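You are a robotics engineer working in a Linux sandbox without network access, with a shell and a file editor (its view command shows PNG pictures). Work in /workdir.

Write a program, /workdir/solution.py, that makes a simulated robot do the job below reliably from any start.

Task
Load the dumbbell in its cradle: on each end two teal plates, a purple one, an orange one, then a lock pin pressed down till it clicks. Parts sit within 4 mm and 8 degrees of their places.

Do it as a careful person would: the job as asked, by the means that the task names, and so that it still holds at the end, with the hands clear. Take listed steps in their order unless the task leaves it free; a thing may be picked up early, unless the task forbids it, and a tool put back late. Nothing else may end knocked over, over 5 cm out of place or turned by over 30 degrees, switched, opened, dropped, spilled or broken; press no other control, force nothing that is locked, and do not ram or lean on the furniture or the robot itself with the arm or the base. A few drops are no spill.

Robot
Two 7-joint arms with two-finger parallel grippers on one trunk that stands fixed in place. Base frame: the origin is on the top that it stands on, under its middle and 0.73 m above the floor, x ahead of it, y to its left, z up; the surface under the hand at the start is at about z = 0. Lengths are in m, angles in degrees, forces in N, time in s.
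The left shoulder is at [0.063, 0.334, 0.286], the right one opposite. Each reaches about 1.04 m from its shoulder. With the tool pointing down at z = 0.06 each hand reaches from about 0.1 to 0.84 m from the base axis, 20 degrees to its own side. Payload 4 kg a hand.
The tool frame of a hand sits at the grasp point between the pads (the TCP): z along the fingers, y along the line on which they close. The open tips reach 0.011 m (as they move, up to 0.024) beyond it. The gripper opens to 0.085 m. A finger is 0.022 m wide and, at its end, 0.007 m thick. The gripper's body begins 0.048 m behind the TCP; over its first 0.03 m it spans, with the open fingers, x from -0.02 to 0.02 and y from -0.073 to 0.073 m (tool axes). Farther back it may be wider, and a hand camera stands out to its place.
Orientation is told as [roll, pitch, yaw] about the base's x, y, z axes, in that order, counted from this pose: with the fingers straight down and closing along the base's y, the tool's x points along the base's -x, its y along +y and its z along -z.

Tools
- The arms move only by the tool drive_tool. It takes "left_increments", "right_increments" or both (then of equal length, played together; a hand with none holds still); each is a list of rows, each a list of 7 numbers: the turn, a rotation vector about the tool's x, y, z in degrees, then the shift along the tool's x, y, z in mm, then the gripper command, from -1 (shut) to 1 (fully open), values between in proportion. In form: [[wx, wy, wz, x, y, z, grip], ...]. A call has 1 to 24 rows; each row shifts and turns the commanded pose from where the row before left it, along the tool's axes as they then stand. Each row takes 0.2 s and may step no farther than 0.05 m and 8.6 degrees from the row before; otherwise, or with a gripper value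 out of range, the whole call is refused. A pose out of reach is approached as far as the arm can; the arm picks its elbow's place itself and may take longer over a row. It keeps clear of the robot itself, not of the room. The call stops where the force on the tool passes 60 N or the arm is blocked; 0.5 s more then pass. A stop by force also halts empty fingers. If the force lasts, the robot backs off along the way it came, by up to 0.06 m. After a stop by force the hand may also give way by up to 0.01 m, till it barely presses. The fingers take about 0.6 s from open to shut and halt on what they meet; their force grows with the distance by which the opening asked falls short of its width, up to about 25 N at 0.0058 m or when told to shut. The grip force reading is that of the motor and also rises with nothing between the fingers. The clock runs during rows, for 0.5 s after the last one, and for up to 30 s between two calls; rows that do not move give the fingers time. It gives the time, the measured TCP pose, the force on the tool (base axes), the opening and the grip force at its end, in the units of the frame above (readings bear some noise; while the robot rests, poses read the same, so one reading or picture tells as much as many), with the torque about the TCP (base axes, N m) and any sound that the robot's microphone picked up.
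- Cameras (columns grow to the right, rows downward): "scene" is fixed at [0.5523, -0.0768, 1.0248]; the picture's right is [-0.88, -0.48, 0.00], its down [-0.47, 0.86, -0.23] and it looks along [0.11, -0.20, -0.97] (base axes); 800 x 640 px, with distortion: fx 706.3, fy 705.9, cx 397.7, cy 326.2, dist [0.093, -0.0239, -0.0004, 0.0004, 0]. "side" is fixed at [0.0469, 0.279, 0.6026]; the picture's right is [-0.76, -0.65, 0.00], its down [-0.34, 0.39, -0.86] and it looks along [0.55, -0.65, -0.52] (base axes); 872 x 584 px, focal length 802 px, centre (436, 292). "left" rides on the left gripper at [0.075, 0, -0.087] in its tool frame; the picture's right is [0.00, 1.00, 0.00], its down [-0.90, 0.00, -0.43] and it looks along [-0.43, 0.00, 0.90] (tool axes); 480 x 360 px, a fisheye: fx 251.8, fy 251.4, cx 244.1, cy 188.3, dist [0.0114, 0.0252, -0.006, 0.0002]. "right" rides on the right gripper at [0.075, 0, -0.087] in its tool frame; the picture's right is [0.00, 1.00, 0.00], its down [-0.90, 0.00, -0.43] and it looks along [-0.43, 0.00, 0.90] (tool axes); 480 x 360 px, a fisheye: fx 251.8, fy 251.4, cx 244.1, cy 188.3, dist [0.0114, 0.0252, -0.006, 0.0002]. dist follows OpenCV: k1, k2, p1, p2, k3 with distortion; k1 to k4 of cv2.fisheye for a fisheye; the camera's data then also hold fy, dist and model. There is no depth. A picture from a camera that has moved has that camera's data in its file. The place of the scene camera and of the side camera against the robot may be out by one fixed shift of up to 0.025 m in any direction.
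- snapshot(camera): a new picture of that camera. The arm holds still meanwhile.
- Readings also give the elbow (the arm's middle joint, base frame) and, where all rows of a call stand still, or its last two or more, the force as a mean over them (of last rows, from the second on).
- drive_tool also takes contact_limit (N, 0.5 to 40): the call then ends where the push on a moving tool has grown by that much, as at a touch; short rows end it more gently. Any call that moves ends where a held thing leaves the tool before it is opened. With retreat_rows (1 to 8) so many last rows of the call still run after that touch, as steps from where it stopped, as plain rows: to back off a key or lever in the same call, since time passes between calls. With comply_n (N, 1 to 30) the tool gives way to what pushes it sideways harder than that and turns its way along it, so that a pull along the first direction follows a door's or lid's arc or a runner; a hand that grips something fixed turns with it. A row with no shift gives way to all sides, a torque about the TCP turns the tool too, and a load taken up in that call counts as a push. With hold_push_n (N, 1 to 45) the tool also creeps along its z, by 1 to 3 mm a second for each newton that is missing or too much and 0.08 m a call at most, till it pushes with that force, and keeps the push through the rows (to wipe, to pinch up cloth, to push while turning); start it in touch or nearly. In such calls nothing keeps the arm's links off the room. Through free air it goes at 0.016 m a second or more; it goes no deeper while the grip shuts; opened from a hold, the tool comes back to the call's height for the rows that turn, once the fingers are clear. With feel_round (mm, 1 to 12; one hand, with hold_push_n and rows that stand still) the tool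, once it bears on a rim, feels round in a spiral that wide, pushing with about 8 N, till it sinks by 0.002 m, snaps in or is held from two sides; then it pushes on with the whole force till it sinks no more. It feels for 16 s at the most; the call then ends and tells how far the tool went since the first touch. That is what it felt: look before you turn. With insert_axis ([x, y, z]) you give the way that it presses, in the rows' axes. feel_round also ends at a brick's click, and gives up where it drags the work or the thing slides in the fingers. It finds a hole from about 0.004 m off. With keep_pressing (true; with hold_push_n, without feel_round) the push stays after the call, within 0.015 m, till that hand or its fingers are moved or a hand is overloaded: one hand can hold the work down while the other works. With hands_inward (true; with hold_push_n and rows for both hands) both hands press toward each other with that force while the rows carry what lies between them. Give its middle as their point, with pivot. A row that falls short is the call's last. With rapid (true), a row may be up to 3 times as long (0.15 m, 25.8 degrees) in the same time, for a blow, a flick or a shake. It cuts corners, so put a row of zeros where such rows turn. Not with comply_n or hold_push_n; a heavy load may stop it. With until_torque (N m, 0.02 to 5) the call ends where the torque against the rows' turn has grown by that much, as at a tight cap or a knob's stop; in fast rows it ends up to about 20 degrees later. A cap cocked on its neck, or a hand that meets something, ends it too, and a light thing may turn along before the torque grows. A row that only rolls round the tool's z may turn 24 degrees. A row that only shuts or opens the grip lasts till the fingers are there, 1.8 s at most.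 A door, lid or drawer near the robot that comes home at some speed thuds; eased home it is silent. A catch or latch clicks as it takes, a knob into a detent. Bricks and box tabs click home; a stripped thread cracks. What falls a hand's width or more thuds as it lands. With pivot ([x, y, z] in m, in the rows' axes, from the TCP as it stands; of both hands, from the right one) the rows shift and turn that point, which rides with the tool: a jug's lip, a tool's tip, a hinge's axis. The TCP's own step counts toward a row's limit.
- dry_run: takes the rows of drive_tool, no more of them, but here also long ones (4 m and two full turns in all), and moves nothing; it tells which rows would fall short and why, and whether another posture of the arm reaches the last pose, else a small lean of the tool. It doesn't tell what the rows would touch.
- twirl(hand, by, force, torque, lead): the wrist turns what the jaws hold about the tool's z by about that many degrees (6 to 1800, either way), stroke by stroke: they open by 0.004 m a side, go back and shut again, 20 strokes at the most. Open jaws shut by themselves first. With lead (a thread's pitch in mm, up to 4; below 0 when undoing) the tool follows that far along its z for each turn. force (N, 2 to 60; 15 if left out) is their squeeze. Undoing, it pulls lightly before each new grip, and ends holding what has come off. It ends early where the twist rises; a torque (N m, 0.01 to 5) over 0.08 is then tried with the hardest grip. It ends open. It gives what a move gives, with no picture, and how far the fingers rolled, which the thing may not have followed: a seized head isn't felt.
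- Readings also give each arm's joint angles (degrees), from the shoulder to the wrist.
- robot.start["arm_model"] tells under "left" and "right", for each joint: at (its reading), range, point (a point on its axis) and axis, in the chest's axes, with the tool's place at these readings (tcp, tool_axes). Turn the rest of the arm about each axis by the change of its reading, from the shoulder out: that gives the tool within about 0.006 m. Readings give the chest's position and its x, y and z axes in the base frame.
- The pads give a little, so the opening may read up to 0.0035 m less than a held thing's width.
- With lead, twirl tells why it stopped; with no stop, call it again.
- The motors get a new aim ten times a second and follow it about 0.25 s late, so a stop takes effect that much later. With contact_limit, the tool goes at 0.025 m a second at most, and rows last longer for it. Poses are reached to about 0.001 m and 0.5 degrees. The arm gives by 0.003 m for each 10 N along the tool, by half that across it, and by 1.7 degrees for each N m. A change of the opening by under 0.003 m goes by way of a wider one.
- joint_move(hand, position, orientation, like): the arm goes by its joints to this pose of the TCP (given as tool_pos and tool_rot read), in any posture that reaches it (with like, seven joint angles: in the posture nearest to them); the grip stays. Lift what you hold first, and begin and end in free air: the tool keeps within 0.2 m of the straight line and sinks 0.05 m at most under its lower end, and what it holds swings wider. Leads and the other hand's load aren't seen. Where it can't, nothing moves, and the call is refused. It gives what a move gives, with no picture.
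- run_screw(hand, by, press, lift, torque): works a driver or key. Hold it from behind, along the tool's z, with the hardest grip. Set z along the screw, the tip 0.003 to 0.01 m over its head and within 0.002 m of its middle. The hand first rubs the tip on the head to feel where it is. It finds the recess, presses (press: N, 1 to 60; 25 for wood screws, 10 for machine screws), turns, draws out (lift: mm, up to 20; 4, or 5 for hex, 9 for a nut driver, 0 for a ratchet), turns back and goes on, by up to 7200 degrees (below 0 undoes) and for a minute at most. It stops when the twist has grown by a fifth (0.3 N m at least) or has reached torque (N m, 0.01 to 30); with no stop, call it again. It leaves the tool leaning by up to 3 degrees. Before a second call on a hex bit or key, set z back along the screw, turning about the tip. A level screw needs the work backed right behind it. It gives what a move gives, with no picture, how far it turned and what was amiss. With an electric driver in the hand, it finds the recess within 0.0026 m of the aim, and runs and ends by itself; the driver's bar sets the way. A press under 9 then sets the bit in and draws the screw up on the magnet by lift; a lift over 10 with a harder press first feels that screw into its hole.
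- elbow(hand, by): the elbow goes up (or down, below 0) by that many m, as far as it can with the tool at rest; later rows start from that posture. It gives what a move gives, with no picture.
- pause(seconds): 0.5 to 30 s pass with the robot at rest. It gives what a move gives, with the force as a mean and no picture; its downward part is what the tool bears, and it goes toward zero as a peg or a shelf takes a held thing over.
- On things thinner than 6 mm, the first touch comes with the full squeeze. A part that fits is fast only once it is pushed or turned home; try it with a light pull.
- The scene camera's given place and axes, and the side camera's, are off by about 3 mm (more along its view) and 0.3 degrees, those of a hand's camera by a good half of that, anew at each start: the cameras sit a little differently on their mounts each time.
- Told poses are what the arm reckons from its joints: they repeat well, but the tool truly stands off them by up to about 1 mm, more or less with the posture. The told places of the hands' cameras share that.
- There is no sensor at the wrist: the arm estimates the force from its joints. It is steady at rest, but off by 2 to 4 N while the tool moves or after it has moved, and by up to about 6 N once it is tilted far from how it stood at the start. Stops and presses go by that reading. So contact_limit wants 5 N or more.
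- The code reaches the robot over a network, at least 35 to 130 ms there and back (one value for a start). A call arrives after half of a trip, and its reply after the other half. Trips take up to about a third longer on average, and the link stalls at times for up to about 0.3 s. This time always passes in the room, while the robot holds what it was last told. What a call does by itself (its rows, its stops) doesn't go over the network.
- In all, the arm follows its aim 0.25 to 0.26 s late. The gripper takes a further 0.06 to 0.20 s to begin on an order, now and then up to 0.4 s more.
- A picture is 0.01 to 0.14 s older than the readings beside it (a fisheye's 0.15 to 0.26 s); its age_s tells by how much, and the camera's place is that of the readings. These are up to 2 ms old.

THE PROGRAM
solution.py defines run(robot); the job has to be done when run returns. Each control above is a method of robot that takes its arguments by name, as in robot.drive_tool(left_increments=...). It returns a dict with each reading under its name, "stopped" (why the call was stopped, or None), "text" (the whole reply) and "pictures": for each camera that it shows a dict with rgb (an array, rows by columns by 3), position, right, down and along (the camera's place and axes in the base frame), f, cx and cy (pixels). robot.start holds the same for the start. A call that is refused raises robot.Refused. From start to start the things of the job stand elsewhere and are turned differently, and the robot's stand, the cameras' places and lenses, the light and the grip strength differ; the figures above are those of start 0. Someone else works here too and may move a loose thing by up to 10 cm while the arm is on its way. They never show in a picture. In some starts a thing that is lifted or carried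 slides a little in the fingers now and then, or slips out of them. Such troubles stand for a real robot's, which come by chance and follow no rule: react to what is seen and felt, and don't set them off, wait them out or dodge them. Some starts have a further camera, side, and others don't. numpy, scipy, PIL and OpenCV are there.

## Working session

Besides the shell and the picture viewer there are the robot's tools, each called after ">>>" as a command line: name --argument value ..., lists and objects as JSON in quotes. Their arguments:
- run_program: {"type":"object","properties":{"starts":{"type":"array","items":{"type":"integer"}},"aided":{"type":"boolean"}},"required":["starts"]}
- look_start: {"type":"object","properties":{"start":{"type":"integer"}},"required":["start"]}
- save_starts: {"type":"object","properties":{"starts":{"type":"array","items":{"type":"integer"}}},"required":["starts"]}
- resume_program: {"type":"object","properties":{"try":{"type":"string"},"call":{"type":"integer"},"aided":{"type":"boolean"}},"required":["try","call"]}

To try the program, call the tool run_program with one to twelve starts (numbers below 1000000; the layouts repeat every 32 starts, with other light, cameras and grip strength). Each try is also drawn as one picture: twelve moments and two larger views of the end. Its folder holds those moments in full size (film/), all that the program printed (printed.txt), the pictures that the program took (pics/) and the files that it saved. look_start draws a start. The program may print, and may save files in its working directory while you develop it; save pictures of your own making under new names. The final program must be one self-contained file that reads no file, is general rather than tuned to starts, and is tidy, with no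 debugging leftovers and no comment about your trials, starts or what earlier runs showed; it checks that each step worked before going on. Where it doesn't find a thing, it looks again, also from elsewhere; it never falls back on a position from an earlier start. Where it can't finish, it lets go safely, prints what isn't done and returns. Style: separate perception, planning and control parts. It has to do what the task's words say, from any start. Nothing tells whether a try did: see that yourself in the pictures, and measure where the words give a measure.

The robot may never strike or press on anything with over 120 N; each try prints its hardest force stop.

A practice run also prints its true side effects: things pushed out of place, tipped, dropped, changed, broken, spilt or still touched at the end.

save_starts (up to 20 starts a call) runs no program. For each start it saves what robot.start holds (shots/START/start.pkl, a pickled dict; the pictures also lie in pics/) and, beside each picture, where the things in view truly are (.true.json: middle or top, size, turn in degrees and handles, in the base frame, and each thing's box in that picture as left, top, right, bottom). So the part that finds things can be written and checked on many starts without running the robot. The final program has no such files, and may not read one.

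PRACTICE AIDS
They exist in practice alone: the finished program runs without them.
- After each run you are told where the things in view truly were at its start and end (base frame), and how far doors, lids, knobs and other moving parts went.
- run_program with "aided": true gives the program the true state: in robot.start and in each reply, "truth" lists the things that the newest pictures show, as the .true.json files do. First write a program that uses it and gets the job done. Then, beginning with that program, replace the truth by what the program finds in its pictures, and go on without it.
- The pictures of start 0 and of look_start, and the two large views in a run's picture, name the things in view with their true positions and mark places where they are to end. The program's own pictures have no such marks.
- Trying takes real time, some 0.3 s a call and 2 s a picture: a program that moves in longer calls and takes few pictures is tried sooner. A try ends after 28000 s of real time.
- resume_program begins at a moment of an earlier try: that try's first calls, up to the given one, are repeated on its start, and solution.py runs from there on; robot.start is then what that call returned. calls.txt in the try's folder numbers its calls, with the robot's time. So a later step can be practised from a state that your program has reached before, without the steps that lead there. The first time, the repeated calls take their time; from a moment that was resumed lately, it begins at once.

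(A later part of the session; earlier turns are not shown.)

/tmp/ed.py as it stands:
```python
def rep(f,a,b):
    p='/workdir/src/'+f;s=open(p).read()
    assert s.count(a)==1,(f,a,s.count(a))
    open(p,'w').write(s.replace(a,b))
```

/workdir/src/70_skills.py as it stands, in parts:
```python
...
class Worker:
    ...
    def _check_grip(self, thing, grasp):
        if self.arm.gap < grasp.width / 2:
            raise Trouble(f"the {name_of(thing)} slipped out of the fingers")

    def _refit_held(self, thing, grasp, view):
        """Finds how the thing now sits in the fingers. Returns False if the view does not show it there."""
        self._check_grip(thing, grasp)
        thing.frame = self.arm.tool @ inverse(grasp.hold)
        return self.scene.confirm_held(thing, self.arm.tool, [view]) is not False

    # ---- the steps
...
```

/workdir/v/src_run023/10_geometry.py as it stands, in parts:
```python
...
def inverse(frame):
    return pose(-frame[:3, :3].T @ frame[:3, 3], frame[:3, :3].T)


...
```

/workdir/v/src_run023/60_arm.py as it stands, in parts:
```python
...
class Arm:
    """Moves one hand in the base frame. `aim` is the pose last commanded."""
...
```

```bash
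cd /workdir; cat > /tmp/e.py <<'EOF'
exec(open('/workdir/dev/ed.py').read())
rep('70_skills.py','''        self._check_grip(thing, grasp)
        thing.frame = self.arm.tool @ inverse(grasp.hold)
        return self.scene''','''        thing.frame = self.arm.tool @ inverse(grasp.hold)
        self._check_grip(thing, grasp)
        return self.scene''')
EOF
python3 /tmp/e.py; awk 'length>120' src/*.py; cat >> dev/trace.py <<'EOF'
_drive0=Arm._drive
def _drive_capped(self,*a,**k):
    if self.reply['time_s']>1900: raise RuntimeError('dev time cap')
    return _drive0(self,*a,**k)
Arm._drive=_drive_capped
EOF
export OMP_NUM_THREADS=1 OPENBLAS_NUM_THREADS=1; python3 dev/build.py --dev; head -20 dev/lib.py; time python3 dev/t_plan.py 2>&1 | cut -c1-100 | tail -40
```

```text
2645 lines
import sys,glob,pickle,json,os
sys.path.insert(0,'/workdir/dev')
for f in sorted(glob.glob('/workdir/src/*.py')):
    exec(compile(open(f).read(),f,'exec'))
from mont import mont
from cam import load,truth
def tool_of(st,h='right'):
    return pose(st[h+'_tool_pos'],Rotation.from_euler('xyz',st[h+'_tool_rot'],degrees=True).as_matrix()@np.diag([-1.,1,-1]))
def shots(run): return pickle.load(open(glob.glob(f'/workdir/runs/{run}*/shots.pkl')[0],'rb'))
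def img(v,s=1):
    im=np.clip(v.rgb[:,:,::-1]*190,0,255).astype(np.uint8)
    return cv2.resize(im,None,fx=s,fy=s,interpolation=cv2.INTER_CUBIC) if s!=1 else im.copy()
def dots(im,px,s,col,r=1):
    for p in px:
        if np.all(np.abs(p)<1e4): cv2.circle(im,tuple(np.round(((p+.5)*s-.5)*16).astype(int).tolist()),int(r*16),col,-1,cv2.LINE_AA,4)
def wire(im,v,t,s,col=(0,255,0),hide=True):
    for so in t.shape.solids:
        if len(so.normals)<14: P=so._along_edges(slice(None),1.5*MM)[0]
        else: P=so.outline(apply(inverse(t.frame),v.eye),1.5*MM)[0]
        P=apply(t.frame,P)
1 1 t3 ok bar>cradle t1 . t0 . t3 . t1 . p3 . p0 . o4 . o0 . pin>bar pin>bar . .
2 1 t2 ok bar>cradle t0 . t0 . t2 . t1 . p1 . p0 . o3 . o1 . pin>bar pin>bar . .
0 1 t6 ok pin>bench pin>bench(y162 l0 s567|y180 l0 s684 sh0 c3.0) bar>cradle t0 . t0 . t2 . HAUL[-20
3 1 t6 ok bar>cradle(y184 l0 s500|y180 l11 s500 sh0 c2.5) bar>cradle(y180 l50 s506|y180 l40 s561 sh0
3 -1 t6 ok bar>cradle(y184 l0 s500|y180 l11 s521 sh0 c2.5) bar>cradle(y180 l40 s561|y180 l50 s506 sh
4 1 t2 ok bar>cradle(y265 l15 s559|y180 l15 s533 sh0 c2.5) t0 . t0 . t2 . t2 . p2 . p0 . o3 . o2 . p
5 1 t2 ok pin>rack bar>cradle t1 . t0 . t3 . t1 . p2 . p0 . o4 . o1 . pin>bar pin>bar . .
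6 1 t3 ok bar>cradle t1 . t0 . t3 . t1 . p1 . p0 . o4 . o0 . pin>bar pin>rack(y87 l40 s673|y270 l50 
7 1 t4 ok bar>cradle t0 . t0 . t4 . HAUL[-30.   0.] t1 . p2 . p0 . o5 . o1 . pin>bar pin>bar . . HAU
8 1 t6 ok pin>rack bar>cradle t0 . t0 . t0 . HAUL[-46.  20.] [3s] t2 . p0 . p0 . o0 . o2 . pin>bar p
9 1 t4 ok bar>cradle t0 . t0 . t3 . t1 . p2 . p0 . o3 . o0 . pin>bar(y255 l7 s681|y180 l7 s377 sh0 c
11 1 t5 ok pin>rack bar>cradle t0 . t0 . t2 . HAUL[-40.   3.] [3s] t2 . p1 . p0 . o2 . o1 . pin>bar 
10 1 t7 ok pin>bench(y202 l15 s465|y180 l15 s362 sh0 c0.0) bar>cradle t0 . t0 . t1 . HAUL[-40.   0.]
13 1 t5 ok bar>cradle t0 . t0 . t2 . HAUL[-40.   1.] [3s] t2 . p1 . p0 . o3 . o1 . pin>bar pin>bar .
12 1 t6 ok bar>cradle t1 . t0 . t2 . HAUL[-50.   1.] [3s] t1 . p2 . p0 . o3 . o1 . pin>bar pin>rack(
14 1 t2 ok bar>cradle(y210 l15 s326|y360 l58 s519 sh0 c0.5) bar>cradle(y180 l40 s561|y180 l50 s507 s
14 -1 t2 ok bar>cradle(y210 l25 s443|y180 l48 s498 sh0 c2.5) bar>cradle(y180 l40 s561|y180 l50 s507 
15 1 t6 ok bar>cradle(y186 l5 s503|y180 l16 s482 sh0 c4.0) bar>cradle(y180 l50 s507|y180 l40 s561 sh
15 -1 t5 ok bar>cradle(y186 l5 s503|y180 l6 s498 sh0 c4.0) bar>cradle(y180 l40 s561|y180 l50 s507 sh
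16 -1 t5 ok bar>cradle(y182 l10 s565|y180 l55 s515 sh0 c0.5) t0 . t0 . t2 . HAUL[-30.   0.] t1 . p2 
16 1 t5 ok bar>cradle(y182 l15 s567|y180 l30 s543 sh0 c0.5) t0 . t0 . t2 . HAUL[-30.   0.] t1 . p2 .
18 1 t4 ok bar>bench(y277 l0 s473|y135 l0 s325 sh0 c6.0) bar>cradle(y135 l15 s344|y180 l15 s489 sh0 
17 1 t5 ok pin>rack(y255 l7 s351|y236 l7 s429 sh14 c0.0) pin>bench bar>cradle(y265 l0 s496|y179 l0 s
19 1 t3 ok pin>rack pin>rack(y258 l30 s579|y279 l60 s667 sh10 c4.8) bar>cradle t0 . t0 . t1 . t2 . p
20 1 t2 ok pin>rack(y137 l33 s331|y274 l60 s478 sh10 c4.8) bar>cradle t1 . t0 . t3 . t1 . p2 . p0 . 
22 1 t2 ok bar>cradle t0 . t0 . t2 . t2 . p1 . p0 . o3 . o1 . pin>bar(y240 l7 s357|y180 l7 s436 sh0 
21 1 t3 ok pin>rack bar>cradle t0 . t0 . t2 . HAUL[-20.   1.] t1 . p1 . p0 . o3 . o1 . pin>bar pin>b
23 1 t4 ok bar>cradle t0 . t0 . t2 . t2 . p2 . p0 . o4 . o2 . pin>bar pin>bench(y72 l0 s367|y180 l15
24 1 t5 ok pin>rack bar>cradle t1 . t0 . t3 . HAUL[-40.  -3.] [3s] t1 . p2 . p0 . o3 . o1 . pin>bar 
26 1 t2 ok bar>cradle t1 . t1 . t2 . t0 . p1 . p0 . o2 . o0 . pin>bar pin>bar . .
27 1 t3 ok pin>rack bar>cradle t1 . t0 . t3 . t0 . p1 . p0 . o4 . o0 . pin>bar pin>bar . .
25 1 t11 ok pin>bench(y120 l15 s447|y135 l15 s350 sh0 c0.0) bar>cradle t0 . t0 . t2 . pin>rack(y270 
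28 1 t7 ok bar>cradle(y179 l0 s545|y180 l0 s537 sh0 c2.0) t0 . t0 . t3 . HAUL[-70.   2.] [4s] t1 . p
29 1 t3 ok pin>rack bar>cradle t1 . t0 . t2 . t2 . p2 . p0 . o3 . o1 . pin>bar(y225 l7 s352|y180 l7 
30 1 t5 ok pin>bench(y182 l0 s562|y180 l0 s686 sh0 c2.0) bar>cradle t0 . t0 . t2 . HAUL[-30.   3.] t
31 1 t7 ok bar>cradle t0 . t0 . t1 . HAUL[-40.  -1.] [3s] t1 . p0 . p0 . o2 . o0 . pin>bar pin>rack(
real	1m22.245s
user	2m39.041s
sys	0m1.050s
```

>>> run_program --starts '[241,245,246,247,248,249,250,251,252,253,254,255]' --aided true

```text
start 241: the program ran to its end; ended at 689 s after 393 calls; force stops 0; side effects: none; picture: runs/025_start241/film.png
truly, at the start (base frame, m): dumbbell bar middle [0.545, -0.269, 0.025], turned -95.0 degrees; large weight plate middle [0.301, -0.233, 0.054], turned -94.0 degrees; large weight plate middle [0.391, -0.24, 0.054], turned -94.0 degrees; medium weight plate middle [0.346, -0.236, 0.044], turned -94.0 degrees; small weight plate middle [0.257, -0.23, 0.037], turned -94.0 degrees; large weight plate middle [0.707, -0.242, 0.054], turned -72.0 degrees; large weight plate middle [0.835, -0.199, 0.054], turned -72.0 degrees; medium weight plate middle [0.75, -0.227, 0.044], turned -72.0 degrees; small weight plate middle [0.792, -0.213, 0.037], turned -72.0 degrees; lock pin middle [0.392, -0.341, 0.021], turned -137.0 degrees; lock pin middle [0.62, -0.391, 0.021], turned -129.0 degrees; dumbbell leaflet middle [0.531, -0.644, 0.133], turned 179.0 degrees; plate rack middle [0.346, -0.236, 0.019], turned 176.0 degrees; bar rest middle [0.538, -0.305, 0.019], turned -179.0 degrees
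truly, at the end (base frame, m): dumbbell bar middle [0.54, -0.415, 0.059], turned 180.0 degrees; large weight plate middle [0.469, -0.415, 0.058], turned -90.0 degrees; large weight plate middle [0.48, -0.415, 0.058], turned -90.0 degrees; medium weight plate middle [0.458, -0.415, 0.058], turned -90.0 degrees; small weight plate middle [0.449, -0.415, 0.058], turned -90.0 degrees; large weight plate middle [0.6, -0.415, 0.058], turned -90.0 degrees; large weight plate middle [0.611, -0.415, 0.058], turned -90.0 degrees; medium weight plate middle [0.622, -0.415, 0.058], turned -90.0 degrees; small weight plate middle [0.631, -0.415, 0.058], turned -90.0 degrees; lock pin middle [0.435, -0.415, 0.065], turned 148.0 degrees; lock pin middle [0.646, -0.415, 0.065], turned -50.0 degrees; plate rack middle [0.346, -0.236, 0.019], turned 176.0 degrees; bar rest middle [0.538, -0.305, 0.019], turned -179.0 degrees
The dumbbell is loaded and locked.
real 1234 s, cpu 46 s

start 245: the program ran to its end; ended at 592 s after 329 calls; force stops 0; side effects: none; picture: runs/025_start245/film.png
truly, at the start (base frame, m): dumbbell bar middle [0.513, -0.37, 0.032], turned -179.0 degrees; large weight plate middle [0.315, -0.27, 0.054], turned -92.0 degrees; large weight plate middle [0.405, -0.274, 0.054], turned -92.0 degrees; medium weight plate middle [0.36, -0.272, 0.044], turned -92.0 degrees; small weight plate middle [0.27, -0.269, 0.037], turned -92.0 degrees; large weight plate middle [0.682, -0.261, 0.054], turned -93.0 degrees; large weight plate middle [0.817, -0.268, 0.054], turned -93.0 degrees; medium weight plate middle [0.727, -0.263, 0.044], turned -93.0 degrees; small weight plate middle [0.772, -0.266, 0.037], turned -93.0 degrees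; lock pin middle [0.436, -0.234, 0.021], turned 13.0 degrees; lock pin middle [0.678, -0.413, 0.021], turned -71.0 degrees; dumbbell leaflet middle [0.428, -0.686, 0.133], turned -178.0 degrees; plate rack middle [0.36, -0.272, 0.019], turned 178.0 degrees; bar rest middle [0.513, -0.37, 0.019], turned -179.0 degrees; plate rack middle [0.727, -0.263, 0.019], turned 177.0 degrees
truly, at the end (base frame, m): dumbbell bar middle [0.538, -0.465, 0.059], turned -180.0 degrees; large weight plate middle [0.467, -0.465, 0.058], turned -90.0 degrees; large weight plate middle [0.478, -0.465, 0.058], turned -90.0 degrees; medium weight plate middle [0.456, -0.465, 0.058], turned -90.0 degrees; small weight plate middle [0.447, -0.465, 0.058], turned -90.0 degrees; large weight plate middle [0.598, -0.465, 0.058], turned -90.0 degrees; large weight plate middle [0.609, -0.465, 0.058], turned -90.0 degrees; medium weight plate middle [0.62, -0.465, 0.058], turned -90.0 degrees; small weight plate middle [0.629, -0.465, 0.058], turned -90.0 degrees; lock pin middle [0.433, -0.465, 0.064], turned -62.0 degrees; lock pin middle [0.644, -0.465, 0.064], turned -152.0 degrees; plate rack middle [0.36, -0.272, 0.019], turned 178.0 degrees; bar rest middle [0.513, -0.37, 0.019], turned -179.0 degrees; dumbbell leaflet middle [0.428, -0.686, 0.133], turned -178.0 degrees
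The dumbbell is loaded and locked.
real 1115 s, cpu 39 s

start 246: the program ran to its end; ended at 569 s after 310 calls; force stops 0; side effects: none; picture: runs/025_start246/film.png
truly, at the start (base frame, m): dumbbell bar middle [0.581, -0.309, 0.032], turned 177.0 degrees; large weight plate middle [0.299, -0.221, 0.054], turned -85.0 degrees; large weight plate middle [0.389, -0.213, 0.054], turned -85.0 degrees; medium weight plate middle [0.344, -0.217, 0.044], turned -85.0 degrees; small weight plate middle [0.255, -0.225, 0.037], turned -85.0 degrees; large weight plate middle [0.674, -0.219, 0.054], turned -91.0 degrees; large weight plate middle [0.809, -0.221, 0.054], turned -91.0 degrees; medium weight plate middle [0.719, -0.22, 0.044], turned -91.0 degrees; small weight plate middle [0.764, -0.221, 0.037], turned -91.0 degrees; lock pin middle [0.391, -0.323, 0.021], turned 144.0 degrees; lock pin middle [0.749, -0.284, 0.021], turned 19.0 degrees; dumbbell leaflet middle [0.483, -0.659, 0.133], turned 168.0 degrees; bar rest middle [0.581, -0.309, 0.019], turned 177.0 degrees; plate rack middle [0.344, -0.217, 0.019], turned -175.0 degrees; plate rack middle [0.719, -0.22, 0.019], turned 179.0 degrees
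truly, at the end (base frame, m): dumbbell bar middle [0.539, -0.415, 0.059], turned 180.0 degrees; large weight plate middle [0.468, -0.415, 0.058], turned -90.0 degrees; large weight plate middle [0.479, -0.415, 0.058], turned -90.0 degrees; medium weight plate middle [0.457, -0.415, 0.058], turned -90.0 degrees; small weight plate middle [0.448, -0.415, 0.058], turned -90.0 degrees; large weight plate middle [0.599, -0.415, 0.058], turned -90.0 degrees; large weight plate middle [0.61, -0.415, 0.058], turned -90.0 degrees; medium weight plate middle [0.621, -0.415, 0.058], turned -90.0 degrees; small weight plate middle [0.63, -0.415, 0.058], turned -90.0 degrees; lock pin middle [0.434, -0.415, 0.065], turned 84.0 degrees; lock pin middle [0.645, -0.415, 0.064], turned -56.0 degrees; plate rack middle [0.344, -0.217, 0.019], turned -175.0 degrees; dumbbell leaflet middle [0.483, -0.659, 0.133], turned 168.0 degrees; bar rest middle [0.581, -0.309, 0.019], turned 177.0 degrees
The dumbbell is loaded and locked.
real 1040 s, cpu 34 s

start 247: the program ran to its end; ended at 993 s after 600 calls; force stops 0; side effects: none; picture: runs/025_start247/film.png
truly, at the start (base frame, m): dumbbell bar middle [0.546, -0.373, 0.032], turned 174.0 degrees; large weight plate middle [0.304, -0.283, 0.054], turned -84.0 degrees; large weight plate middle [0.394, -0.273, 0.054], turned -84.0 degrees; medium weight plate middle [0.349, -0.278, 0.044], turned -84.0 degrees; small weight plate middle [0.259, -0.288, 0.037], turned -84.0 degrees; large weight plate middle [0.68, -0.264, 0.054], turned -97.0 degrees; large weight plate middle [0.814, -0.28, 0.054], turned -97.0 degrees; medium weight plate middle [0.724, -0.269, 0.044], turned -97.0 degrees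; small weight plate middle [0.769, -0.275, 0.037], turned -97.0 degrees; lock pin middle [0.432, -0.294, 0.019], turned -108.0 degrees; lock pin middle [0.71, -0.393, 0.021], turned 27.0 degrees; dumbbell leaflet middle [0.453, -0.629, 0.133], turned 173.0 degrees; bar rest middle [0.546, -0.373, 0.019], turned 174.0 degrees; plate rack middle [0.349, -0.278, 0.019], turned -174.0 degrees
truly, at the end (base frame, m): dumbbell bar middle [0.54, -0.465, 0.059], turned 180.0 degrees; large weight plate middle [0.469, -0.465, 0.058], turned -90.0 degrees; large weight plate middle [0.48, -0.465, 0.058], turned -90.0 degrees; medium weight plate middle [0.458, -0.465, 0.058], turned -90.0 degrees; small weight plate middle [0.449, -0.465, 0.058], turned -90.0 degrees; large weight plate middle [0.6, -0.465, 0.058], turned -90.0 degrees; large weight plate middle [0.611, -0.465, 0.058], turned -90.0 degrees; medium weight plate middle [0.622, -0.465, 0.058], turned -90.0 degrees; small weight plate middle [0.729, -0.785, 0.028], turned 85.0 degrees; lock pin middle [0.343, -0.372, 0.009], turned 0.0 degrees; lock pin middle [0.71, -0.393, 0.021], turned 27.0 degrees; plate rack middle [0.349, -0.278, 0.019], turned -174.0 degrees; dumbbell leaflet middle [0.453, -0.629, 0.133], turned 173.0 degrees; bar rest middle [0.546, -0.373, 0.019], turned 174.0 degrees
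Setback: the right arm was stopped: stopped in row 10 (right hand): the held thing left the tool; the commanded pose is now the measured one.
Not done: the near end is not locked; the far end lacks plates (orange); the far end is not locked.
real 1478 s, cpu 85 s

start 248: the program ran to its end; ended at 607 s after 348 calls; force stops 0; side effects: none; picture: runs/025_start248/film.png
truly, at the start (base frame, m): dumbbell bar middle [0.521, -0.3, 0.032], turned -177.0 degrees; large weight plate middle [0.266, -0.227, 0.054], turned -90.0 degrees; large weight plate middle [0.356, -0.228, 0.054], turned -90.0 degrees; medium weight plate middle [0.311, -0.228, 0.044], turned -90.0 degrees; small weight plate middle [0.221, -0.227, 0.037], turned -90.0 degrees; large weight plate middle [0.688, -0.197, 0.054], turned -86.0 degrees; large weight plate middle [0.823, -0.189, 0.054], turned -86.0 degrees; medium weight plate middle [0.733, -0.194, 0.044], turned -86.0 degrees; small weight plate middle [0.778, -0.192, 0.037], turned -86.0 degrees; lock pin middle [0.369, -0.152, 0.021], turned 100.0 degrees; lock pin middle [0.627, -0.354, 0.021], turned 88.0 degrees; dumbbell leaflet middle [0.42, -0.648, 0.133], turned -174.0 degrees; bar rest middle [0.521, -0.3, 0.019], turned -177.0 degrees; plate rack middle [0.311, -0.228, 0.019], turned 180.0 degrees
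truly, at the end (base frame, m): dumbbell bar middle [0.54, -0.415, 0.059], turned 180.0 degrees; large weight plate middle [0.469, -0.415, 0.058], turned -90.0 degrees; large weight plate middle [0.48, -0.415, 0.058], turned -90.0 degrees; medium weight plate middle [0.458, -0.415, 0.058], turned -90.0 degrees; small weight plate middle [0.449, -0.415, 0.058], turned -90.0 degrees; large weight plate middle [0.6, -0.415, 0.058], turned -90.0 degrees; large weight plate middle [0.611, -0.415, 0.058], turned -90.0 degrees; medium weight plate middle [0.622, -0.415, 0.058], turned -90.0 degrees; small weight plate middle [0.631, -0.415, 0.058], turned -90.0 degrees; lock pin middle [0.645, -0.415, 0.064], turned 11.0 degrees; lock pin middle [0.435, -0.415, 0.064], turned -34.0 degrees; plate rack middle [0.311, -0.228, 0.019], turned 180.0 degrees; dumbbell leaflet middle [0.42, -0.648, 0.133], turned -174.0 degrees; bar rest middle [0.521, -0.3, 0.019], turned -177.0 degrees
The dumbbell is loaded and locked.
real 1062 s, cpu 37 s

start 249: the program ran to its end; ended at 660 s after 366 calls; force stops 0; side effects: none; picture: runs/025_start249/film.png
truly, at the start (base frame, m): dumbbell bar middle [0.553, -0.309, 0.032], turned -179.0 degrees; large weight plate middle [0.298, -0.226, 0.054], turned -81.0 degrees; large weight plate middle [0.387, -0.213, 0.054], turned -81.0 degrees; medium weight plate middle [0.342, -0.22, 0.044], turned -81.0 degrees; small weight plate middle [0.253, -0.233, 0.037], turned -81.0 degrees; large weight plate middle [0.708, -0.2, 0.054], turned -90.0 degrees; large weight plate middle [0.843, -0.199, 0.054], turned -90.0 degrees; medium weight plate middle [0.753, -0.2, 0.044], turned -90.0 degrees; small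 weight plate middle [0.798, -0.2, 0.037], turned -90.0 degrees; lock pin middle [0.443, -0.373, 0.021], turned 30.0 degrees; lock pin middle [0.624, -0.179, 0.021], turned -90.0 degrees; dumbbell leaflet middle [0.441, -0.636, 0.133], turned 170.0 degrees; bar rest middle [0.553, -0.309, 0.019], turned -179.0 degrees; plate rack middle [0.342, -0.22, 0.019], turned -171.0 degrees
truly, at the end (base frame, m): dumbbell bar middle [0.539, -0.415, 0.059], turned 180.0 degrees; large weight plate middle [0.468, -0.415, 0.058], turned -90.0 degrees; large weight plate middle [0.48, -0.415, 0.058], turned -90.0 degrees; medium weight plate middle [0.457, -0.415, 0.058], turned -90.0 degrees; small weight plate middle [0.448, -0.415, 0.058], turned -90.0 degrees; large weight plate middle [0.599, -0.415, 0.058], turned -90.0 degrees; large weight plate middle [0.611, -0.415, 0.058], turned -90.0 degrees; medium weight plate middle [0.621, -0.415, 0.058], turned -90.0 degrees; small weight plate middle [0.63, -0.415, 0.058], turned -90.0 degrees; lock pin middle [0.645, -0.415, 0.064], turned -82.0 degrees; lock pin middle [0.434, -0.415, 0.064], turned -164.0 degrees; plate rack middle [0.343, -0.22, 0.019], turned -171.0 degrees; dumbbell leaflet middle [0.441, -0.636, 0.133], turned 170.0 degrees; bar rest middle [0.553, -0.309, 0.019], turned -179.0 degrees
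The dumbbell is loaded and locked.
real 1147 s, cpu 46 s

start 250: the program ran to its end; ended at 568 s after 321 calls; force stops 0; side effects: none; picture: runs/025_start250/film.png
truly, at the start (base frame, m): dumbbell bar middle [0.533, -0.317, 0.032], turned 177.0 degrees; large weight plate middle [0.274, -0.206, 0.054], turned -102.0 degrees; large weight plate middle [0.362, -0.225, 0.054], turned -102.0 degrees; medium weight plate middle [0.318, -0.215, 0.044], turned -102.0 degrees; small weight plate middle [0.23, -0.196, 0.037], turned -102.0 degrees; large weight plate middle [0.608, -0.203, 0.054], turned -98.0 degrees; large weight plate middle [0.742, -0.222, 0.054], turned -98.0 degrees; medium weight plate middle [0.653, -0.209, 0.044], turned -98.0 degrees; small weight plate middle [0.697, -0.216, 0.037], turned -98.0 degrees; lock pin middle [0.48, -0.223, 0.021], turned 157.0 degrees; lock pin middle [0.731, -0.322, 0.021], turned -150.0 degrees; dumbbell leaflet middle [0.52, -0.709, 0.133], turned -177.0 degrees; bar rest middle [0.533, -0.317, 0.019], turned 177.0 degrees; plate rack middle [0.318, -0.215, 0.019], turned 168.0 degrees
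truly, at the end (base frame, m): dumbbell bar middle [0.541, -0.415, 0.059], turned -180.0 degrees; large weight plate middle [0.47, -0.415, 0.058], turned -90.0 degrees; large weight plate middle [0.482, -0.415, 0.058], turned -90.0 degrees; medium weight plate middle [0.459, -0.415, 0.058], turned -90.0 degrees; small weight plate middle [0.45, -0.415, 0.058], turned -90.0 degrees; large weight plate middle [0.613, -0.415, 0.058], turned -90.0 degrees; large weight plate middle [0.601, -0.415, 0.058], turned -90.0 degrees; medium weight plate middle [0.623, -0.415, 0.058], turned -90.0 degrees; small weight plate middle [0.632, -0.415, 0.058], turned -90.0 degrees; lock pin middle [0.647, -0.415, 0.064], turned 81.0 degrees; lock pin middle [0.436, -0.415, 0.064], turned 135.0 degrees; plate rack middle [0.318, -0.215, 0.019], turned 168.0 degrees; bar rest middle [0.533, -0.317, 0.019], turned 177.0 degrees
The dumbbell is loaded and locked.
real 1020 s, cpu 34 s

start 251: the program ran to its end; ended at 693 s after 395 calls; force stops 0; side effects: none; picture: runs/025_start251/film.png
truly, at the start (base frame, m): dumbbell bar middle [0.508, -0.423, 0.032], turned 178.0 degrees; large weight plate middle [0.286, -0.326, 0.054], turned -91.0 degrees; large weight plate middle [0.376, -0.327, 0.054], turned -91.0 degrees; medium weight plate middle [0.331, -0.326, 0.044], turned -91.0 degrees; small weight plate middle [0.241, -0.325, 0.037], turned -91.0 degrees; large weight plate middle [0.624, -0.295, 0.054], turned -87.0 degrees; large weight plate middle [0.759, -0.287, 0.054], turned -87.0 degrees; medium weight plate middle [0.669, -0.292, 0.044], turned -87.0 degrees; small weight plate middle [0.714, -0.29, 0.037], turned -87.0 degrees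; lock pin middle [0.443, -0.261, 0.021], turned 129.0 degrees; lock pin middle [0.682, -0.466, 0.021], turned 79.0 degrees; dumbbell leaflet middle [0.47, -0.729, 0.133], turned -170.0 degrees; bar rest middle [0.508, -0.423, 0.019], turned 178.0 degrees; plate rack middle [0.331, -0.326, 0.019], turned 179.0 degrees; plate rack middle [0.669, -0.292, 0.019], turned -177.0 degrees
truly, at the end (base frame, m): dumbbell bar middle [0.541, -0.515, 0.059], turned 180.0 degrees; large weight plate middle [0.469, -0.515, 0.058], turned 90.0 degrees; large weight plate middle [0.481, -0.515, 0.058], turned 90.0 degrees; medium weight plate middle [0.459, -0.515, 0.058], turned -90.0 degrees; small weight plate middle [0.45, -0.515, 0.058], turned 90.0 degrees; large weight plate middle [0.6, -0.515, 0.058], turned -90.0 degrees; large weight plate middle [0.612, -0.515, 0.058], turned -90.0 degrees; medium weight plate middle [0.623, -0.515, 0.058], turned -90.0 degrees; small weight plate middle [0.632, -0.515, 0.058], turned 90.0 degrees; lock pin middle [0.435, -0.515, 0.064], turned 84.0 degrees; lock pin middle [0.646, -0.515, 0.065], turned 3.0 degrees; plate rack middle [0.332, -0.326, 0.019], turned 179.0 degrees; bar rest middle [0.508, -0.423, 0.019], turned 178.0 degrees
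Setback: the right arm was stopped: stopped in row 3 (right hand): the held thing left the tool; the commanded pose is now the measured one.
Setback: the right arm was stopped: stopped in row 6 (right hand): the held thing left the tool; the commanded pose is now the measured one.
The dumbbell is loaded and locked.
real 1221 s, cpu 47 s

start 252: the program ran to its end; ended at 574 s after 329 calls; force stops 0; side effects: none; picture: runs/025_start252/film.png
truly, at the start (base frame, m): dumbbell bar middle [0.613, -0.415, 0.032], turned 179.0 degrees; large weight plate middle [0.322, -0.336, 0.054], turned -84.0 degrees; large weight plate middle [0.411, -0.326, 0.054], turned -84.0 degrees; medium weight plate middle [0.366, -0.331, 0.044], turned -84.0 degrees; small weight plate middle [0.277, -0.341, 0.037], turned -84.0 degrees; large weight plate middle [0.731, -0.297, 0.054], turned -92.0 degrees; large weight plate middle [0.866, -0.302, 0.054], turned -92.0 degrees; medium weight plate middle [0.776, -0.298, 0.044], turned -92.0 degrees; small weight plate middle [0.821, -0.3, 0.037], turned -92.0 degrees; lock pin middle [0.483, -0.275, 0.021], turned -41.0 degrees; lock pin middle [0.686, -0.212, 0.021], turned 14.0 degrees; dumbbell leaflet middle [0.478, -0.688, 0.133], turned -164.0 degrees; plate rack middle [0.366, -0.331, 0.019], turned -174.0 degrees; bar rest middle [0.581, -0.365, 0.019], turned 179.0 degrees
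truly, at the end (base frame, m): dumbbell bar middle [0.59, -0.465, 0.059], turned 180.0 degrees; large weight plate middle [0.519, -0.465, 0.058], turned 90.0 degrees; large weight plate middle [0.53, -0.465, 0.058], turned -90.0 degrees; medium weight plate middle [0.508, -0.465, 0.058], turned -90.0 degrees; small weight plate middle [0.499, -0.465, 0.058], turned 90.0 degrees; large weight plate middle [0.65, -0.465, 0.058], turned -90.0 degrees; large weight plate middle [0.661, -0.465, 0.058], turned -90.0 degrees; medium weight plate middle [0.672, -0.465, 0.058], turned -90.0 degrees; small weight plate middle [0.681, -0.465, 0.058], turned -90.0 degrees; lock pin middle [0.484, -0.465, 0.064], turned -117.0 degrees; lock pin middle [0.695, -0.465, 0.065], turned -61.0 degrees; plate rack middle [0.366, -0.331, 0.019], turned -174.0 degrees; bar rest middle [0.581, -0.365, 0.019], turned 179.0 degrees
The dumbbell is loaded and locked.
real 1040 s, cpu 39 s

start 253: the program ran to its end; ended at 580 s after 332 calls; force stops 0; side effects: none; picture: runs/025_start253/film.png
truly, at the start (base frame, m): dumbbell bar middle [0.54, -0.305, 0.032], turned -180.0 degrees; large weight plate middle [0.272, -0.212, 0.054], turned -90.0 degrees; large weight plate middle [0.362, -0.212, 0.054], turned -90.0 degrees; medium weight plate middle [0.317, -0.212, 0.044], turned -90.0 degrees; small weight plate middle [0.227, -0.212, 0.037], turned -90.0 degrees; large weight plate middle [0.667, -0.212, 0.054], turned -96.0 degrees; large weight plate middle [0.801, -0.225, 0.054], turned -96.0 degrees; medium weight plate middle [0.712, -0.217, 0.044], turned -96.0 degrees; small weight plate middle [0.756, -0.221, 0.037], turned -96.0 degrees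; lock pin middle [0.377, -0.305, 0.021], turned -109.0 degrees; lock pin middle [0.651, -0.362, 0.021], turned 131.0 degrees; dumbbell leaflet middle [0.492, -0.644, 0.133], turned -173.0 degrees; bar rest middle [0.54, -0.305, 0.019], turned -180.0 degrees; plate rack middle [0.317, -0.212, 0.019], turned 180.0 degrees
truly, at the end (base frame, m): dumbbell bar middle [0.54, -0.415, 0.059], turned -180.0 degrees; large weight plate middle [0.468, -0.415, 0.058], turned -90.0 degrees; large weight plate middle [0.48, -0.415, 0.058], turned -90.0 degrees; medium weight plate middle [0.458, -0.415, 0.058], turned -90.0 degrees; small weight plate middle [0.449, -0.415, 0.058], turned -90.0 degrees; large weight plate middle [0.599, -0.415, 0.058], turned -90.0 degrees; large weight plate middle [0.611, -0.415, 0.058], turned -90.0 degrees; medium weight plate middle [0.622, -0.415, 0.058], turned -90.0 degrees; small weight plate middle [0.631, -0.415, 0.058], turned -90.0 degrees; lock pin middle [0.645, -0.415, 0.064], turned -169.0 degrees; lock pin middle [0.434, -0.415, 0.064], turned 27.0 degrees; plate rack middle [0.316, -0.212, 0.019], turned 180.0 degrees; bar rest middle [0.54, -0.305, 0.019], turned -180.0 degrees; dumbbell leaflet middle [0.492, -0.644, 0.133], turned -173.0 degrees
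The dumbbell is loaded and locked.
real 1041 s, cpu 37 s

start 254: the program ran to its end; ended at 669 s after 376 calls; force stops 0; side effects: none; picture: runs/025_start254/film.png
truly, at the start (base frame, m): dumbbell bar middle [0.514, -0.317, 0.032], turned -176.0 degrees; large weight plate middle [0.289, -0.214, 0.054], turned -85.0 degrees; large weight plate middle [0.379, -0.206, 0.054], turned -85.0 degrees; medium weight plate middle [0.334, -0.21, 0.044], turned -85.0 degrees; small weight plate middle [0.244, -0.218, 0.037], turned -85.0 degrees; large weight plate middle [0.705, -0.225, 0.054], turned -95.0 degrees; large weight plate middle [0.839, -0.237, 0.054], turned -95.0 degrees; medium weight plate middle [0.75, -0.229, 0.044], turned -95.0 degrees; small weight plate middle [0.794, -0.233, 0.037], turned -95.0 degrees; lock pin middle [0.451, -0.237, 0.021], turned 2.0 degrees; lock pin middle [0.612, -0.406, 0.021], turned -178.0 degrees; dumbbell leaflet middle [0.464, -0.624, 0.133], turned 178.0 degrees; bar rest middle [0.514, -0.317, 0.019], turned -176.0 degrees; plate rack middle [0.334, -0.21, 0.019], turned -175.0 degrees
truly, at the end (base frame, m): dumbbell bar middle [0.538, -0.415, 0.059], turned 180.0 degrees; large weight plate middle [0.467, -0.415, 0.058], turned -90.0 degrees; large weight plate middle [0.479, -0.415, 0.058], turned -90.0 degrees; medium weight plate middle [0.456, -0.415, 0.058], turned -90.0 degrees; small weight plate middle [0.447, -0.415, 0.058], turned -90.0 degrees; large weight plate middle [0.598, -0.415, 0.058], turned -90.0 degrees; large weight plate middle [0.61, -0.415, 0.058], turned -90.0 degrees; medium weight plate middle [0.62, -0.415, 0.058], turned -90.0 degrees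; small weight plate middle [0.629, -0.415, 0.058], turned -90.0 degrees; lock pin middle [0.433, -0.415, 0.064], turned -73.0 degrees; lock pin middle [0.644, -0.415, 0.064], turned -84.0 degrees; plate rack middle [0.333, -0.21, 0.019], turned -175.0 degrees; bar rest middle [0.514, -0.317, 0.019], turned -176.0 degrees; dumbbell leaflet middle [0.464, -0.624, 0.133], turned 178.0 degrees
The dumbbell is loaded and locked.
real 1143 s, cpu 38 s

start 255: the program ran to its end; ended at 676 s after 384 calls; force stops 0; side effects: none; picture: runs/025_start255/film.png
truly, at the start (base frame, m): dumbbell bar middle [0.64, -0.405, 0.032], turned 180.0 degrees; large weight plate middle [0.381, -0.332, 0.054], turned -92.0 degrees; large weight plate middle [0.471, -0.336, 0.054], turned -92.0 degrees; medium weight plate middle [0.426, -0.334, 0.044], turned -92.0 degrees; small weight plate middle [0.336, -0.331, 0.037], turned -92.0 degrees; large weight plate middle [0.699, -0.288, 0.054], turned -89.0 degrees; large weight plate middle [0.834, -0.287, 0.054], turned -89.0 degrees; medium weight plate middle [0.744, -0.288, 0.044], turned -89.0 degrees; small weight plate middle [0.789, -0.288, 0.037], turned -89.0 degrees; lock pin middle [0.523, -0.271, 0.021], turned 92.0 degrees; lock pin middle [0.748, -0.45, 0.009], turned -144.0 degrees; plate rack middle [0.426, -0.334, 0.019], turned 178.0 degrees; bar rest middle [0.64, -0.405, 0.019], turned 180.0 degrees; dumbbell leaflet middle [0.574, -0.745, 0.133], turned -162.0 degrees; plate rack middle [0.744, -0.288, 0.019], turned -179.0 degrees
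truly, at the end (base frame, m): dumbbell bar middle [0.639, -0.515, 0.059], turned 180.0 degrees; large weight plate middle [0.567, -0.515, 0.058], turned -90.0 degrees; large weight plate middle [0.579, -0.515, 0.058], turned -90.0 degrees; medium weight plate middle [0.557, -0.515, 0.058], turned -90.0 degrees; small weight plate middle [0.548, -0.515, 0.058], turned -90.0 degrees; large weight plate middle [0.698, -0.515, 0.058], turned -90.0 degrees; large weight plate middle [0.71, -0.515, 0.058], turned -90.0 degrees; medium weight plate middle [0.72, -0.515, 0.058], turned -90.0 degrees; small weight plate middle [0.73, -0.515, 0.058], turned -90.0 degrees; lock pin middle [0.533, -0.515, 0.065], turned 16.0 degrees; lock pin middle [0.744, -0.515, 0.064], turned 5.0 degrees; plate rack middle [0.424, -0.334, 0.019], turned 178.0 degrees
The dumbbell is loaded and locked.
real 1165 s, cpu 42 s
```

```bash
cd /workdir; grep -n "STEP\|>>\|SURVEY" runs/025_start247/log.txt | cut -c1-330; echo; grep -n "STEP\|>>" runs/025_start251/log.txt | cut -c1-200
```

```text
27:SURVEY missing [] cradle [541, -465, 0]  | rack [725, -269, 0]  | rack [350, -278, 0]  | teal [394, -273, 55]  | teal [680, -264, 55]  | teal [305, -283, 54]  | teal [814, -280, 54]  | purple [349, -278, 45]  | purple [725, -269, 45]  | orange [260, -287, 38]  | orange [770, -274, 38]  | bar [546, -373, 34] ax[-0.99, 0.1, 0.0
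30:STEP Transfer bar [546.4, -372.3, 32.2] -> cradle y174 l0|y180 l1 short 0 cost 0.0 cpu 18
61:STEP Transfer teal [394.4, -272.9, 54.6] -> bar y276 l0|y270 l0 short 19 cost 0.0 cpu 20
88:STEP Stroke teal [464.8, -465.3, 58.0]  cpu 21
100:STEP Transfer teal [680.3, -263.5, 54.5] -> bar y263 l0|y270 l0 short 19 cost 0.0 cpu 21
127:STEP Stroke teal [622.5, -465.3, 58.0]  cpu 22
139:STEP Transfer teal [305.4, -284.3, 54.4] -> bar y277 l20|y270 l0 short 21 cost 0.0 cpu 23
166:STEP Stroke teal [448.0, -465.2, 58.0]  cpu 24
178:STEP Transfer teal [813.9, -283.8, 54.4] -> bar y263 l21|y270 l0 short 21 cost 2.5 cpu 24
204:STEP Stroke teal [633.2, -465.2, 58.0]  cpu 25
216:STEP Transfer purple [349.9, -277.7, 44.7] -> bar y276 l20|y270 l0 short 21 cost 0.0 cpu 26
243:STEP Stroke purple [439.4, -465.0, 58.0]  cpu 27
255:STEP Transfer purple [723.9, -270.2, 44.7] -> bar y262 l0|y270 l0 short 22 cost 0.0 cpu 27
282:STEP Stroke purple [646.3, -465.0, 58.0]  cpu 28
294:STEP Transfer orange [260.7, -287.4, 37.6] -> bar y277 l40|y270 l0 short 20 cost 0.0 cpu 28
320:STEP Stroke orange [431.2, -465.0, 58.0]  cpu 29
332:STEP Transfer orange [768.8, -277.4, 37.8] -> bar y261 l20|y270 l0 short 21 cost 0.0 cpu 29
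346:>> Setback: the right arm was stopped: stopped in row 10 (right hand): the held thing left the tool; the commanded pose is now the measured one.
381:SURVEY missing ['orange'] cradle [541, -465, 0]  | rack [724, -269, 0]  | rack [350, -278, 0]  | teal [480, -465, 58]  | teal [601, -465, 58]  | teal [469, -465, 58]  | teal [614, -465, 58]  | purple [459, -465, 58]  | purple [623, -465, 58]  | orange [449, -465, 58]  | bar [541, -465, 59] ax[1.0, -0.0, 0.0] | rest [546, -37
409:SURVEY missing ['orange'] cradle [541, -465, 0]  | rack [724, -269, 0]  | rack [350, -279, 0]  | teal [480, -465, 58]  | teal [602, -465, 58]  | teal [469, -465, 58]  | teal [614, -465, 58]  | purple [459, -465, 58]  | purple [622, -465, 58]  | orange [449, -465, 58]  | bar [541, -465, 59] ax[1.0, -0.0, 0.0] | rest [546, -37
441:SURVEY missing ['orange'] cradle [541, -465, 0]  | rack [724, -269, 0]  | rack [350, -278, 0]  | teal [480, -465, 58]  | teal [601, -465, 58]  | teal [469, -465, 58]  | teal [614, -465, 58]  | purple [459, -464, 58]  | purple [623, -465, 58]  | orange [449, -464, 58]  | bar [541, -465, 59] ax[1.0, -0.0, 0.0] | rest [546, -37
474:SURVEY missing ['orange'] cradle [541, -465, 0]  | rack [724, -269, 0]  | rack [350, -278, 0]  | teal [480, -465, 58]  | teal [602, -465, 58]  | teal [469, -465, 58]  | teal [614, -465, 58]  | purple [459, -465, 58]  | purple [623, -465, 58]  | orange [449, -465, 58]  | bar [541, -465, 59] ax[1.0, -0.0, 0.0] | rest [547, -37
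475:STEP Transfer pin [420.5, -289.4, 18.5] -> bench y74 l2|y180 l15 short 0 cost 6.0 cpu 44
529:SURVEY missing ['orange'] cradle [541, -465, 0]  | rack [724, -269, 0]  | rack [349, -278, 0]  | teal [480, -464, 58]  | teal [602, -465, 58]  | teal [469, -464, 58]  | teal [614, -465, 58]  | purple [459, -464, 58]  | purple [622, -465, 58]  | orange [449, -464, 58]  | bar [541, -464, 59] ax[1.0, -0.0, 0.0] | rest [546, -37
557:SURVEY missing ['orange'] cradle [541, -465, 0]  | rack [724, -269, 0]  | rack [351, -278, 0]  | teal [480, -465, 58]  | teal [601, -465, 58]  | teal [469, -465, 58]  | teal [613, -465, 58]  | purple [459, -465, 58]  | purple [623, -465, 58]  | orange [449, -465, 58]  | bar [541, -465, 59] ax[1.0, -0.0, 0.0] | rest [547, -37
591:SURVEY missing ['orange'] cradle [541, -465, 0]  | rack [724, -269, 0]  | rack [350, -278, 0]  | teal [480, -465, 58]  | teal [602, -465, 58]  | teal [469, -465, 58]  | teal [614, -465, 58]  | purple [459, -465, 58]  | purple [623, -465, 58]  | orange [449, -465, 58]  | bar [541, -465, 59] ax[1.0, -0.0, 0.0] | rest [546, -37
624:SURVEY missing ['orange'] cradle [541, -465, 0]  | rack [724, -269, 0]  | rack [349, -278, 0]  | teal [480, -464, 58]  | teal [601, -464, 58]  | teal [469, -464, 58]  | teal [613, -464, 58]  | purple [459, -464, 58]  | purple [622, -464, 58]  | orange [449, -464, 58]  | bar [540, -464, 59] ax[1.0, -0.0, 0.0] | rest [546, -37
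655:SURVEY missing ['orange'] cradle [541, -464, 0]  | rack [724, -269, 0]  | rack [350, -278, 0]  | teal [480, -464, 58]  | teal [601, -465, 58]  | teal [469, -464, 58]  | teal [614, -465, 58]  | purple [459, -464, 58]  | purple [623, -465, 58]  | orange [449, -464, 58]  | bar [541, -465, 59] ax[1.0, -0.0, 0.0] | rest [546, -37
680:SURVEY missing ['orange'] cradle [541, -464, 0]  | rack [725, -269, 0]  | rack [349, -279, 0]  | teal [481, -465, 58]  | teal [602, -465, 58]  | teal [469, -465, 58]  | teal [614, -465, 58]  | purple [459, -465, 58]  | purple [623, -465, 58]  | orange [450, -465, 58]  | bar [541, -465, 59] ax[1.0, -0.0, 0.0] | rest [547, -37
712:SURVEY missing ['orange'] cradle [541, -464, 0]  | rack [724, -269, 0]  | rack [350, -278, 0]  | teal [480, -464, 58]  | teal [602, -464, 58]  | teal [469, -464, 58]  | teal [614, -464, 58]  | purple [459, -464, 58]  | purple [622, -464, 58]  | orange [449, -464, 58]  | bar [541, -464, 59] ax[1.0, -0.0, 0.0] | rest [546, -37
744:SURVEY missing ['orange'] cradle [541, -464, 0]  | rack [724, -269, 0]  | rack [350, -278, 0]  | teal [480, -464, 58]  | teal [602, -465, 58]  | teal [469, -464, 58]  | teal [614, -465, 58]  | purple [459, -464, 58]  | purple [623, -465, 58]  | orange [449, -464, 58]  | bar [541, -464, 59] ax[1.0, -0.0, 0.0] | rest [546, -37
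777:SURVEY missing ['orange'] cradle [541, -464, 0]  | rack [724, -269, 0]  | rack [350, -278, 0]  | teal [480, -465, 58]  | teal [601, -465, 58]  | teal [469, -465, 58]  | teal [613, -465, 58]  | purple [459, -465, 58]  | purple [623, -465, 58]  | orange [449, -465, 58]  | bar [541, -465, 59] ax[1.0, -0.0, 0.0] | rest [546, -37
806:SURVEY missing ['orange'] cradle [541, -464, 0]  | rack [724, -269, 0]  | rack [350, -279, 0]  | teal [480, -465, 58]  | teal [601, -465, 58]  | teal [468, -465, 58]  | teal [613, -465, 58]  | purple [458, -465, 58]  | purple [622, -465, 58]  | orange [450, -465, 58]  | bar [540, -465, 59] ax[1.0, -0.0, 0.0] | rest [547, -37
838:SURVEY missing ['orange'] cradle [541, -464, 0]  | rack [724, -269, 0]  | rack [350, -278, 0]  | teal [480, -465, 58]  | teal [601, -465, 58]  | teal [468, -465, 58]  | teal [613, -465, 58]  | purple [458, -465, 58]  | purple [623, -465, 58]  | orange [449, -465, 58]  | bar [540, -465, 59] ax[1.0, -0.0, 0.0] | rest [546, -37
870:SURVEY missing ['orange'] cradle [541, -464, 0]  | rack [724, -269, 0]  | rack [350, -279, 0]  | teal [480, -465, 58]  | teal [601, -465, 58]  | teal [469, -465, 58]  | teal [613, -465, 58]  | purple [459, -465, 58]  | purple [623, -465, 58]  | orange [449, -465, 58]  | bar [540, -465, 59] ax[1.0, -0.0, 0.0] | rest [546, -37
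875:>> Not done: the near end is not locked; the far end lacks plates (orange); the far end is not locked.
876:>> real 1478 s, cpu 85 s

39:STEP Transfer pin [682.2, -466.6, 34.1] -> rack y240 l1|y224 l0 short 7 cost 0.0 cpu 19
63:STEP Transfer bar [508.7, -422.9, 32.5] -> cradle y178 l0|y180 l0 short 0 cost 0.0 cpu 20
94:STEP Transfer teal [376.5, -328.5, 54.5] -> bar y269 l10|y90 l0 short 19 cost 0.0 cpu 22
119:STEP Stroke teal [461.3, -515.3, 58.0]  cpu 22
131:STEP Transfer teal [624.3, -295.1, 54.5] -> bar y273 l0|y270 l0 short 19 cost 0.0 cpu 23
147:>> Setback: the right arm was stopped: stopped in row 3 (right hand): the held thing left the tool; the commanded pose is now the measured one.
189:STEP Transfer teal [680.6, -505.5, 45.5] -> bar y271 l0|y270 l1 short 0 cost 4.0 cpu 29
214:STEP Transfer teal [286.9, -326.8, 54.8] -> bar y269 l30|y90 l0 short 21 cost 0.0 cpu 30
241:STEP Stroke teal [448.4, -515.2, 58.0]  cpu 32
253:STEP Transfer teal [759.3, -287.7, 54.5] -> bar y273 l0|y270 l0 short 20 cost 0.0 cpu 32
264:>> Setback: the right arm was stopped: stopped in row 6 (right hand): the held thing left the tool; the commanded pose is now the measured one.
305:STEP Transfer teal [758.9, -288.1, 54.5] -> bar y273 l10|y270 l0 short 20 cost 0.0 cpu 36
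330:STEP Stroke teal [634.1, -515.6, 58.0]  cpu 37
342:STEP Transfer purple [331.5, -326.8, 44.7] -> bar y89 l30|y90 l0 short 21 cost 0.0 cpu 37
368:STEP Stroke purple [437.2, -515.3, 58.0]  cpu 38
380:STEP Transfer purple [668.9, -292.9, 44.5] -> bar y273 l10|y270 l0 short 22 cost 0.0 cpu 38
406:STEP Stroke purple [646.0, -515.6, 58.0]  cpu 39
418:STEP Transfer orange [240.6, -324.9, 37.6] -> bar y269 l50|y90 l0 short 20 cost 0.0 cpu 39
445:STEP Stroke orange [429.9, -515.2, 58.0]  cpu 40
457:STEP Transfer orange [714.3, -293.7, 37.5] -> bar y92 l0|y270 l0 short 21 cost 0.0 cpu 40
485:STEP Stroke orange [653.8, -515.6, 58.0]  cpu 41
497:STEP Transfer pin [443.3, -261.4, 34.2] -> bar y225 l0|y180 l0 short 0 cost 0.0 cpu 41
523:STEP Transfer pin [422.4, -329.2, 46.0] -> bar y240 l0|y180 l0 short 0 cost 0.5 cpu 43
550:STEP Stroke pin [435.5, -515.5, 82.6]  cpu 44
560:STEP Stroke pin [646.5, -515.4, 82.4]  cpu 44
604:>> The dumbbell is loaded and locked.
605:>> real 1221 s, cpu 47 s
```

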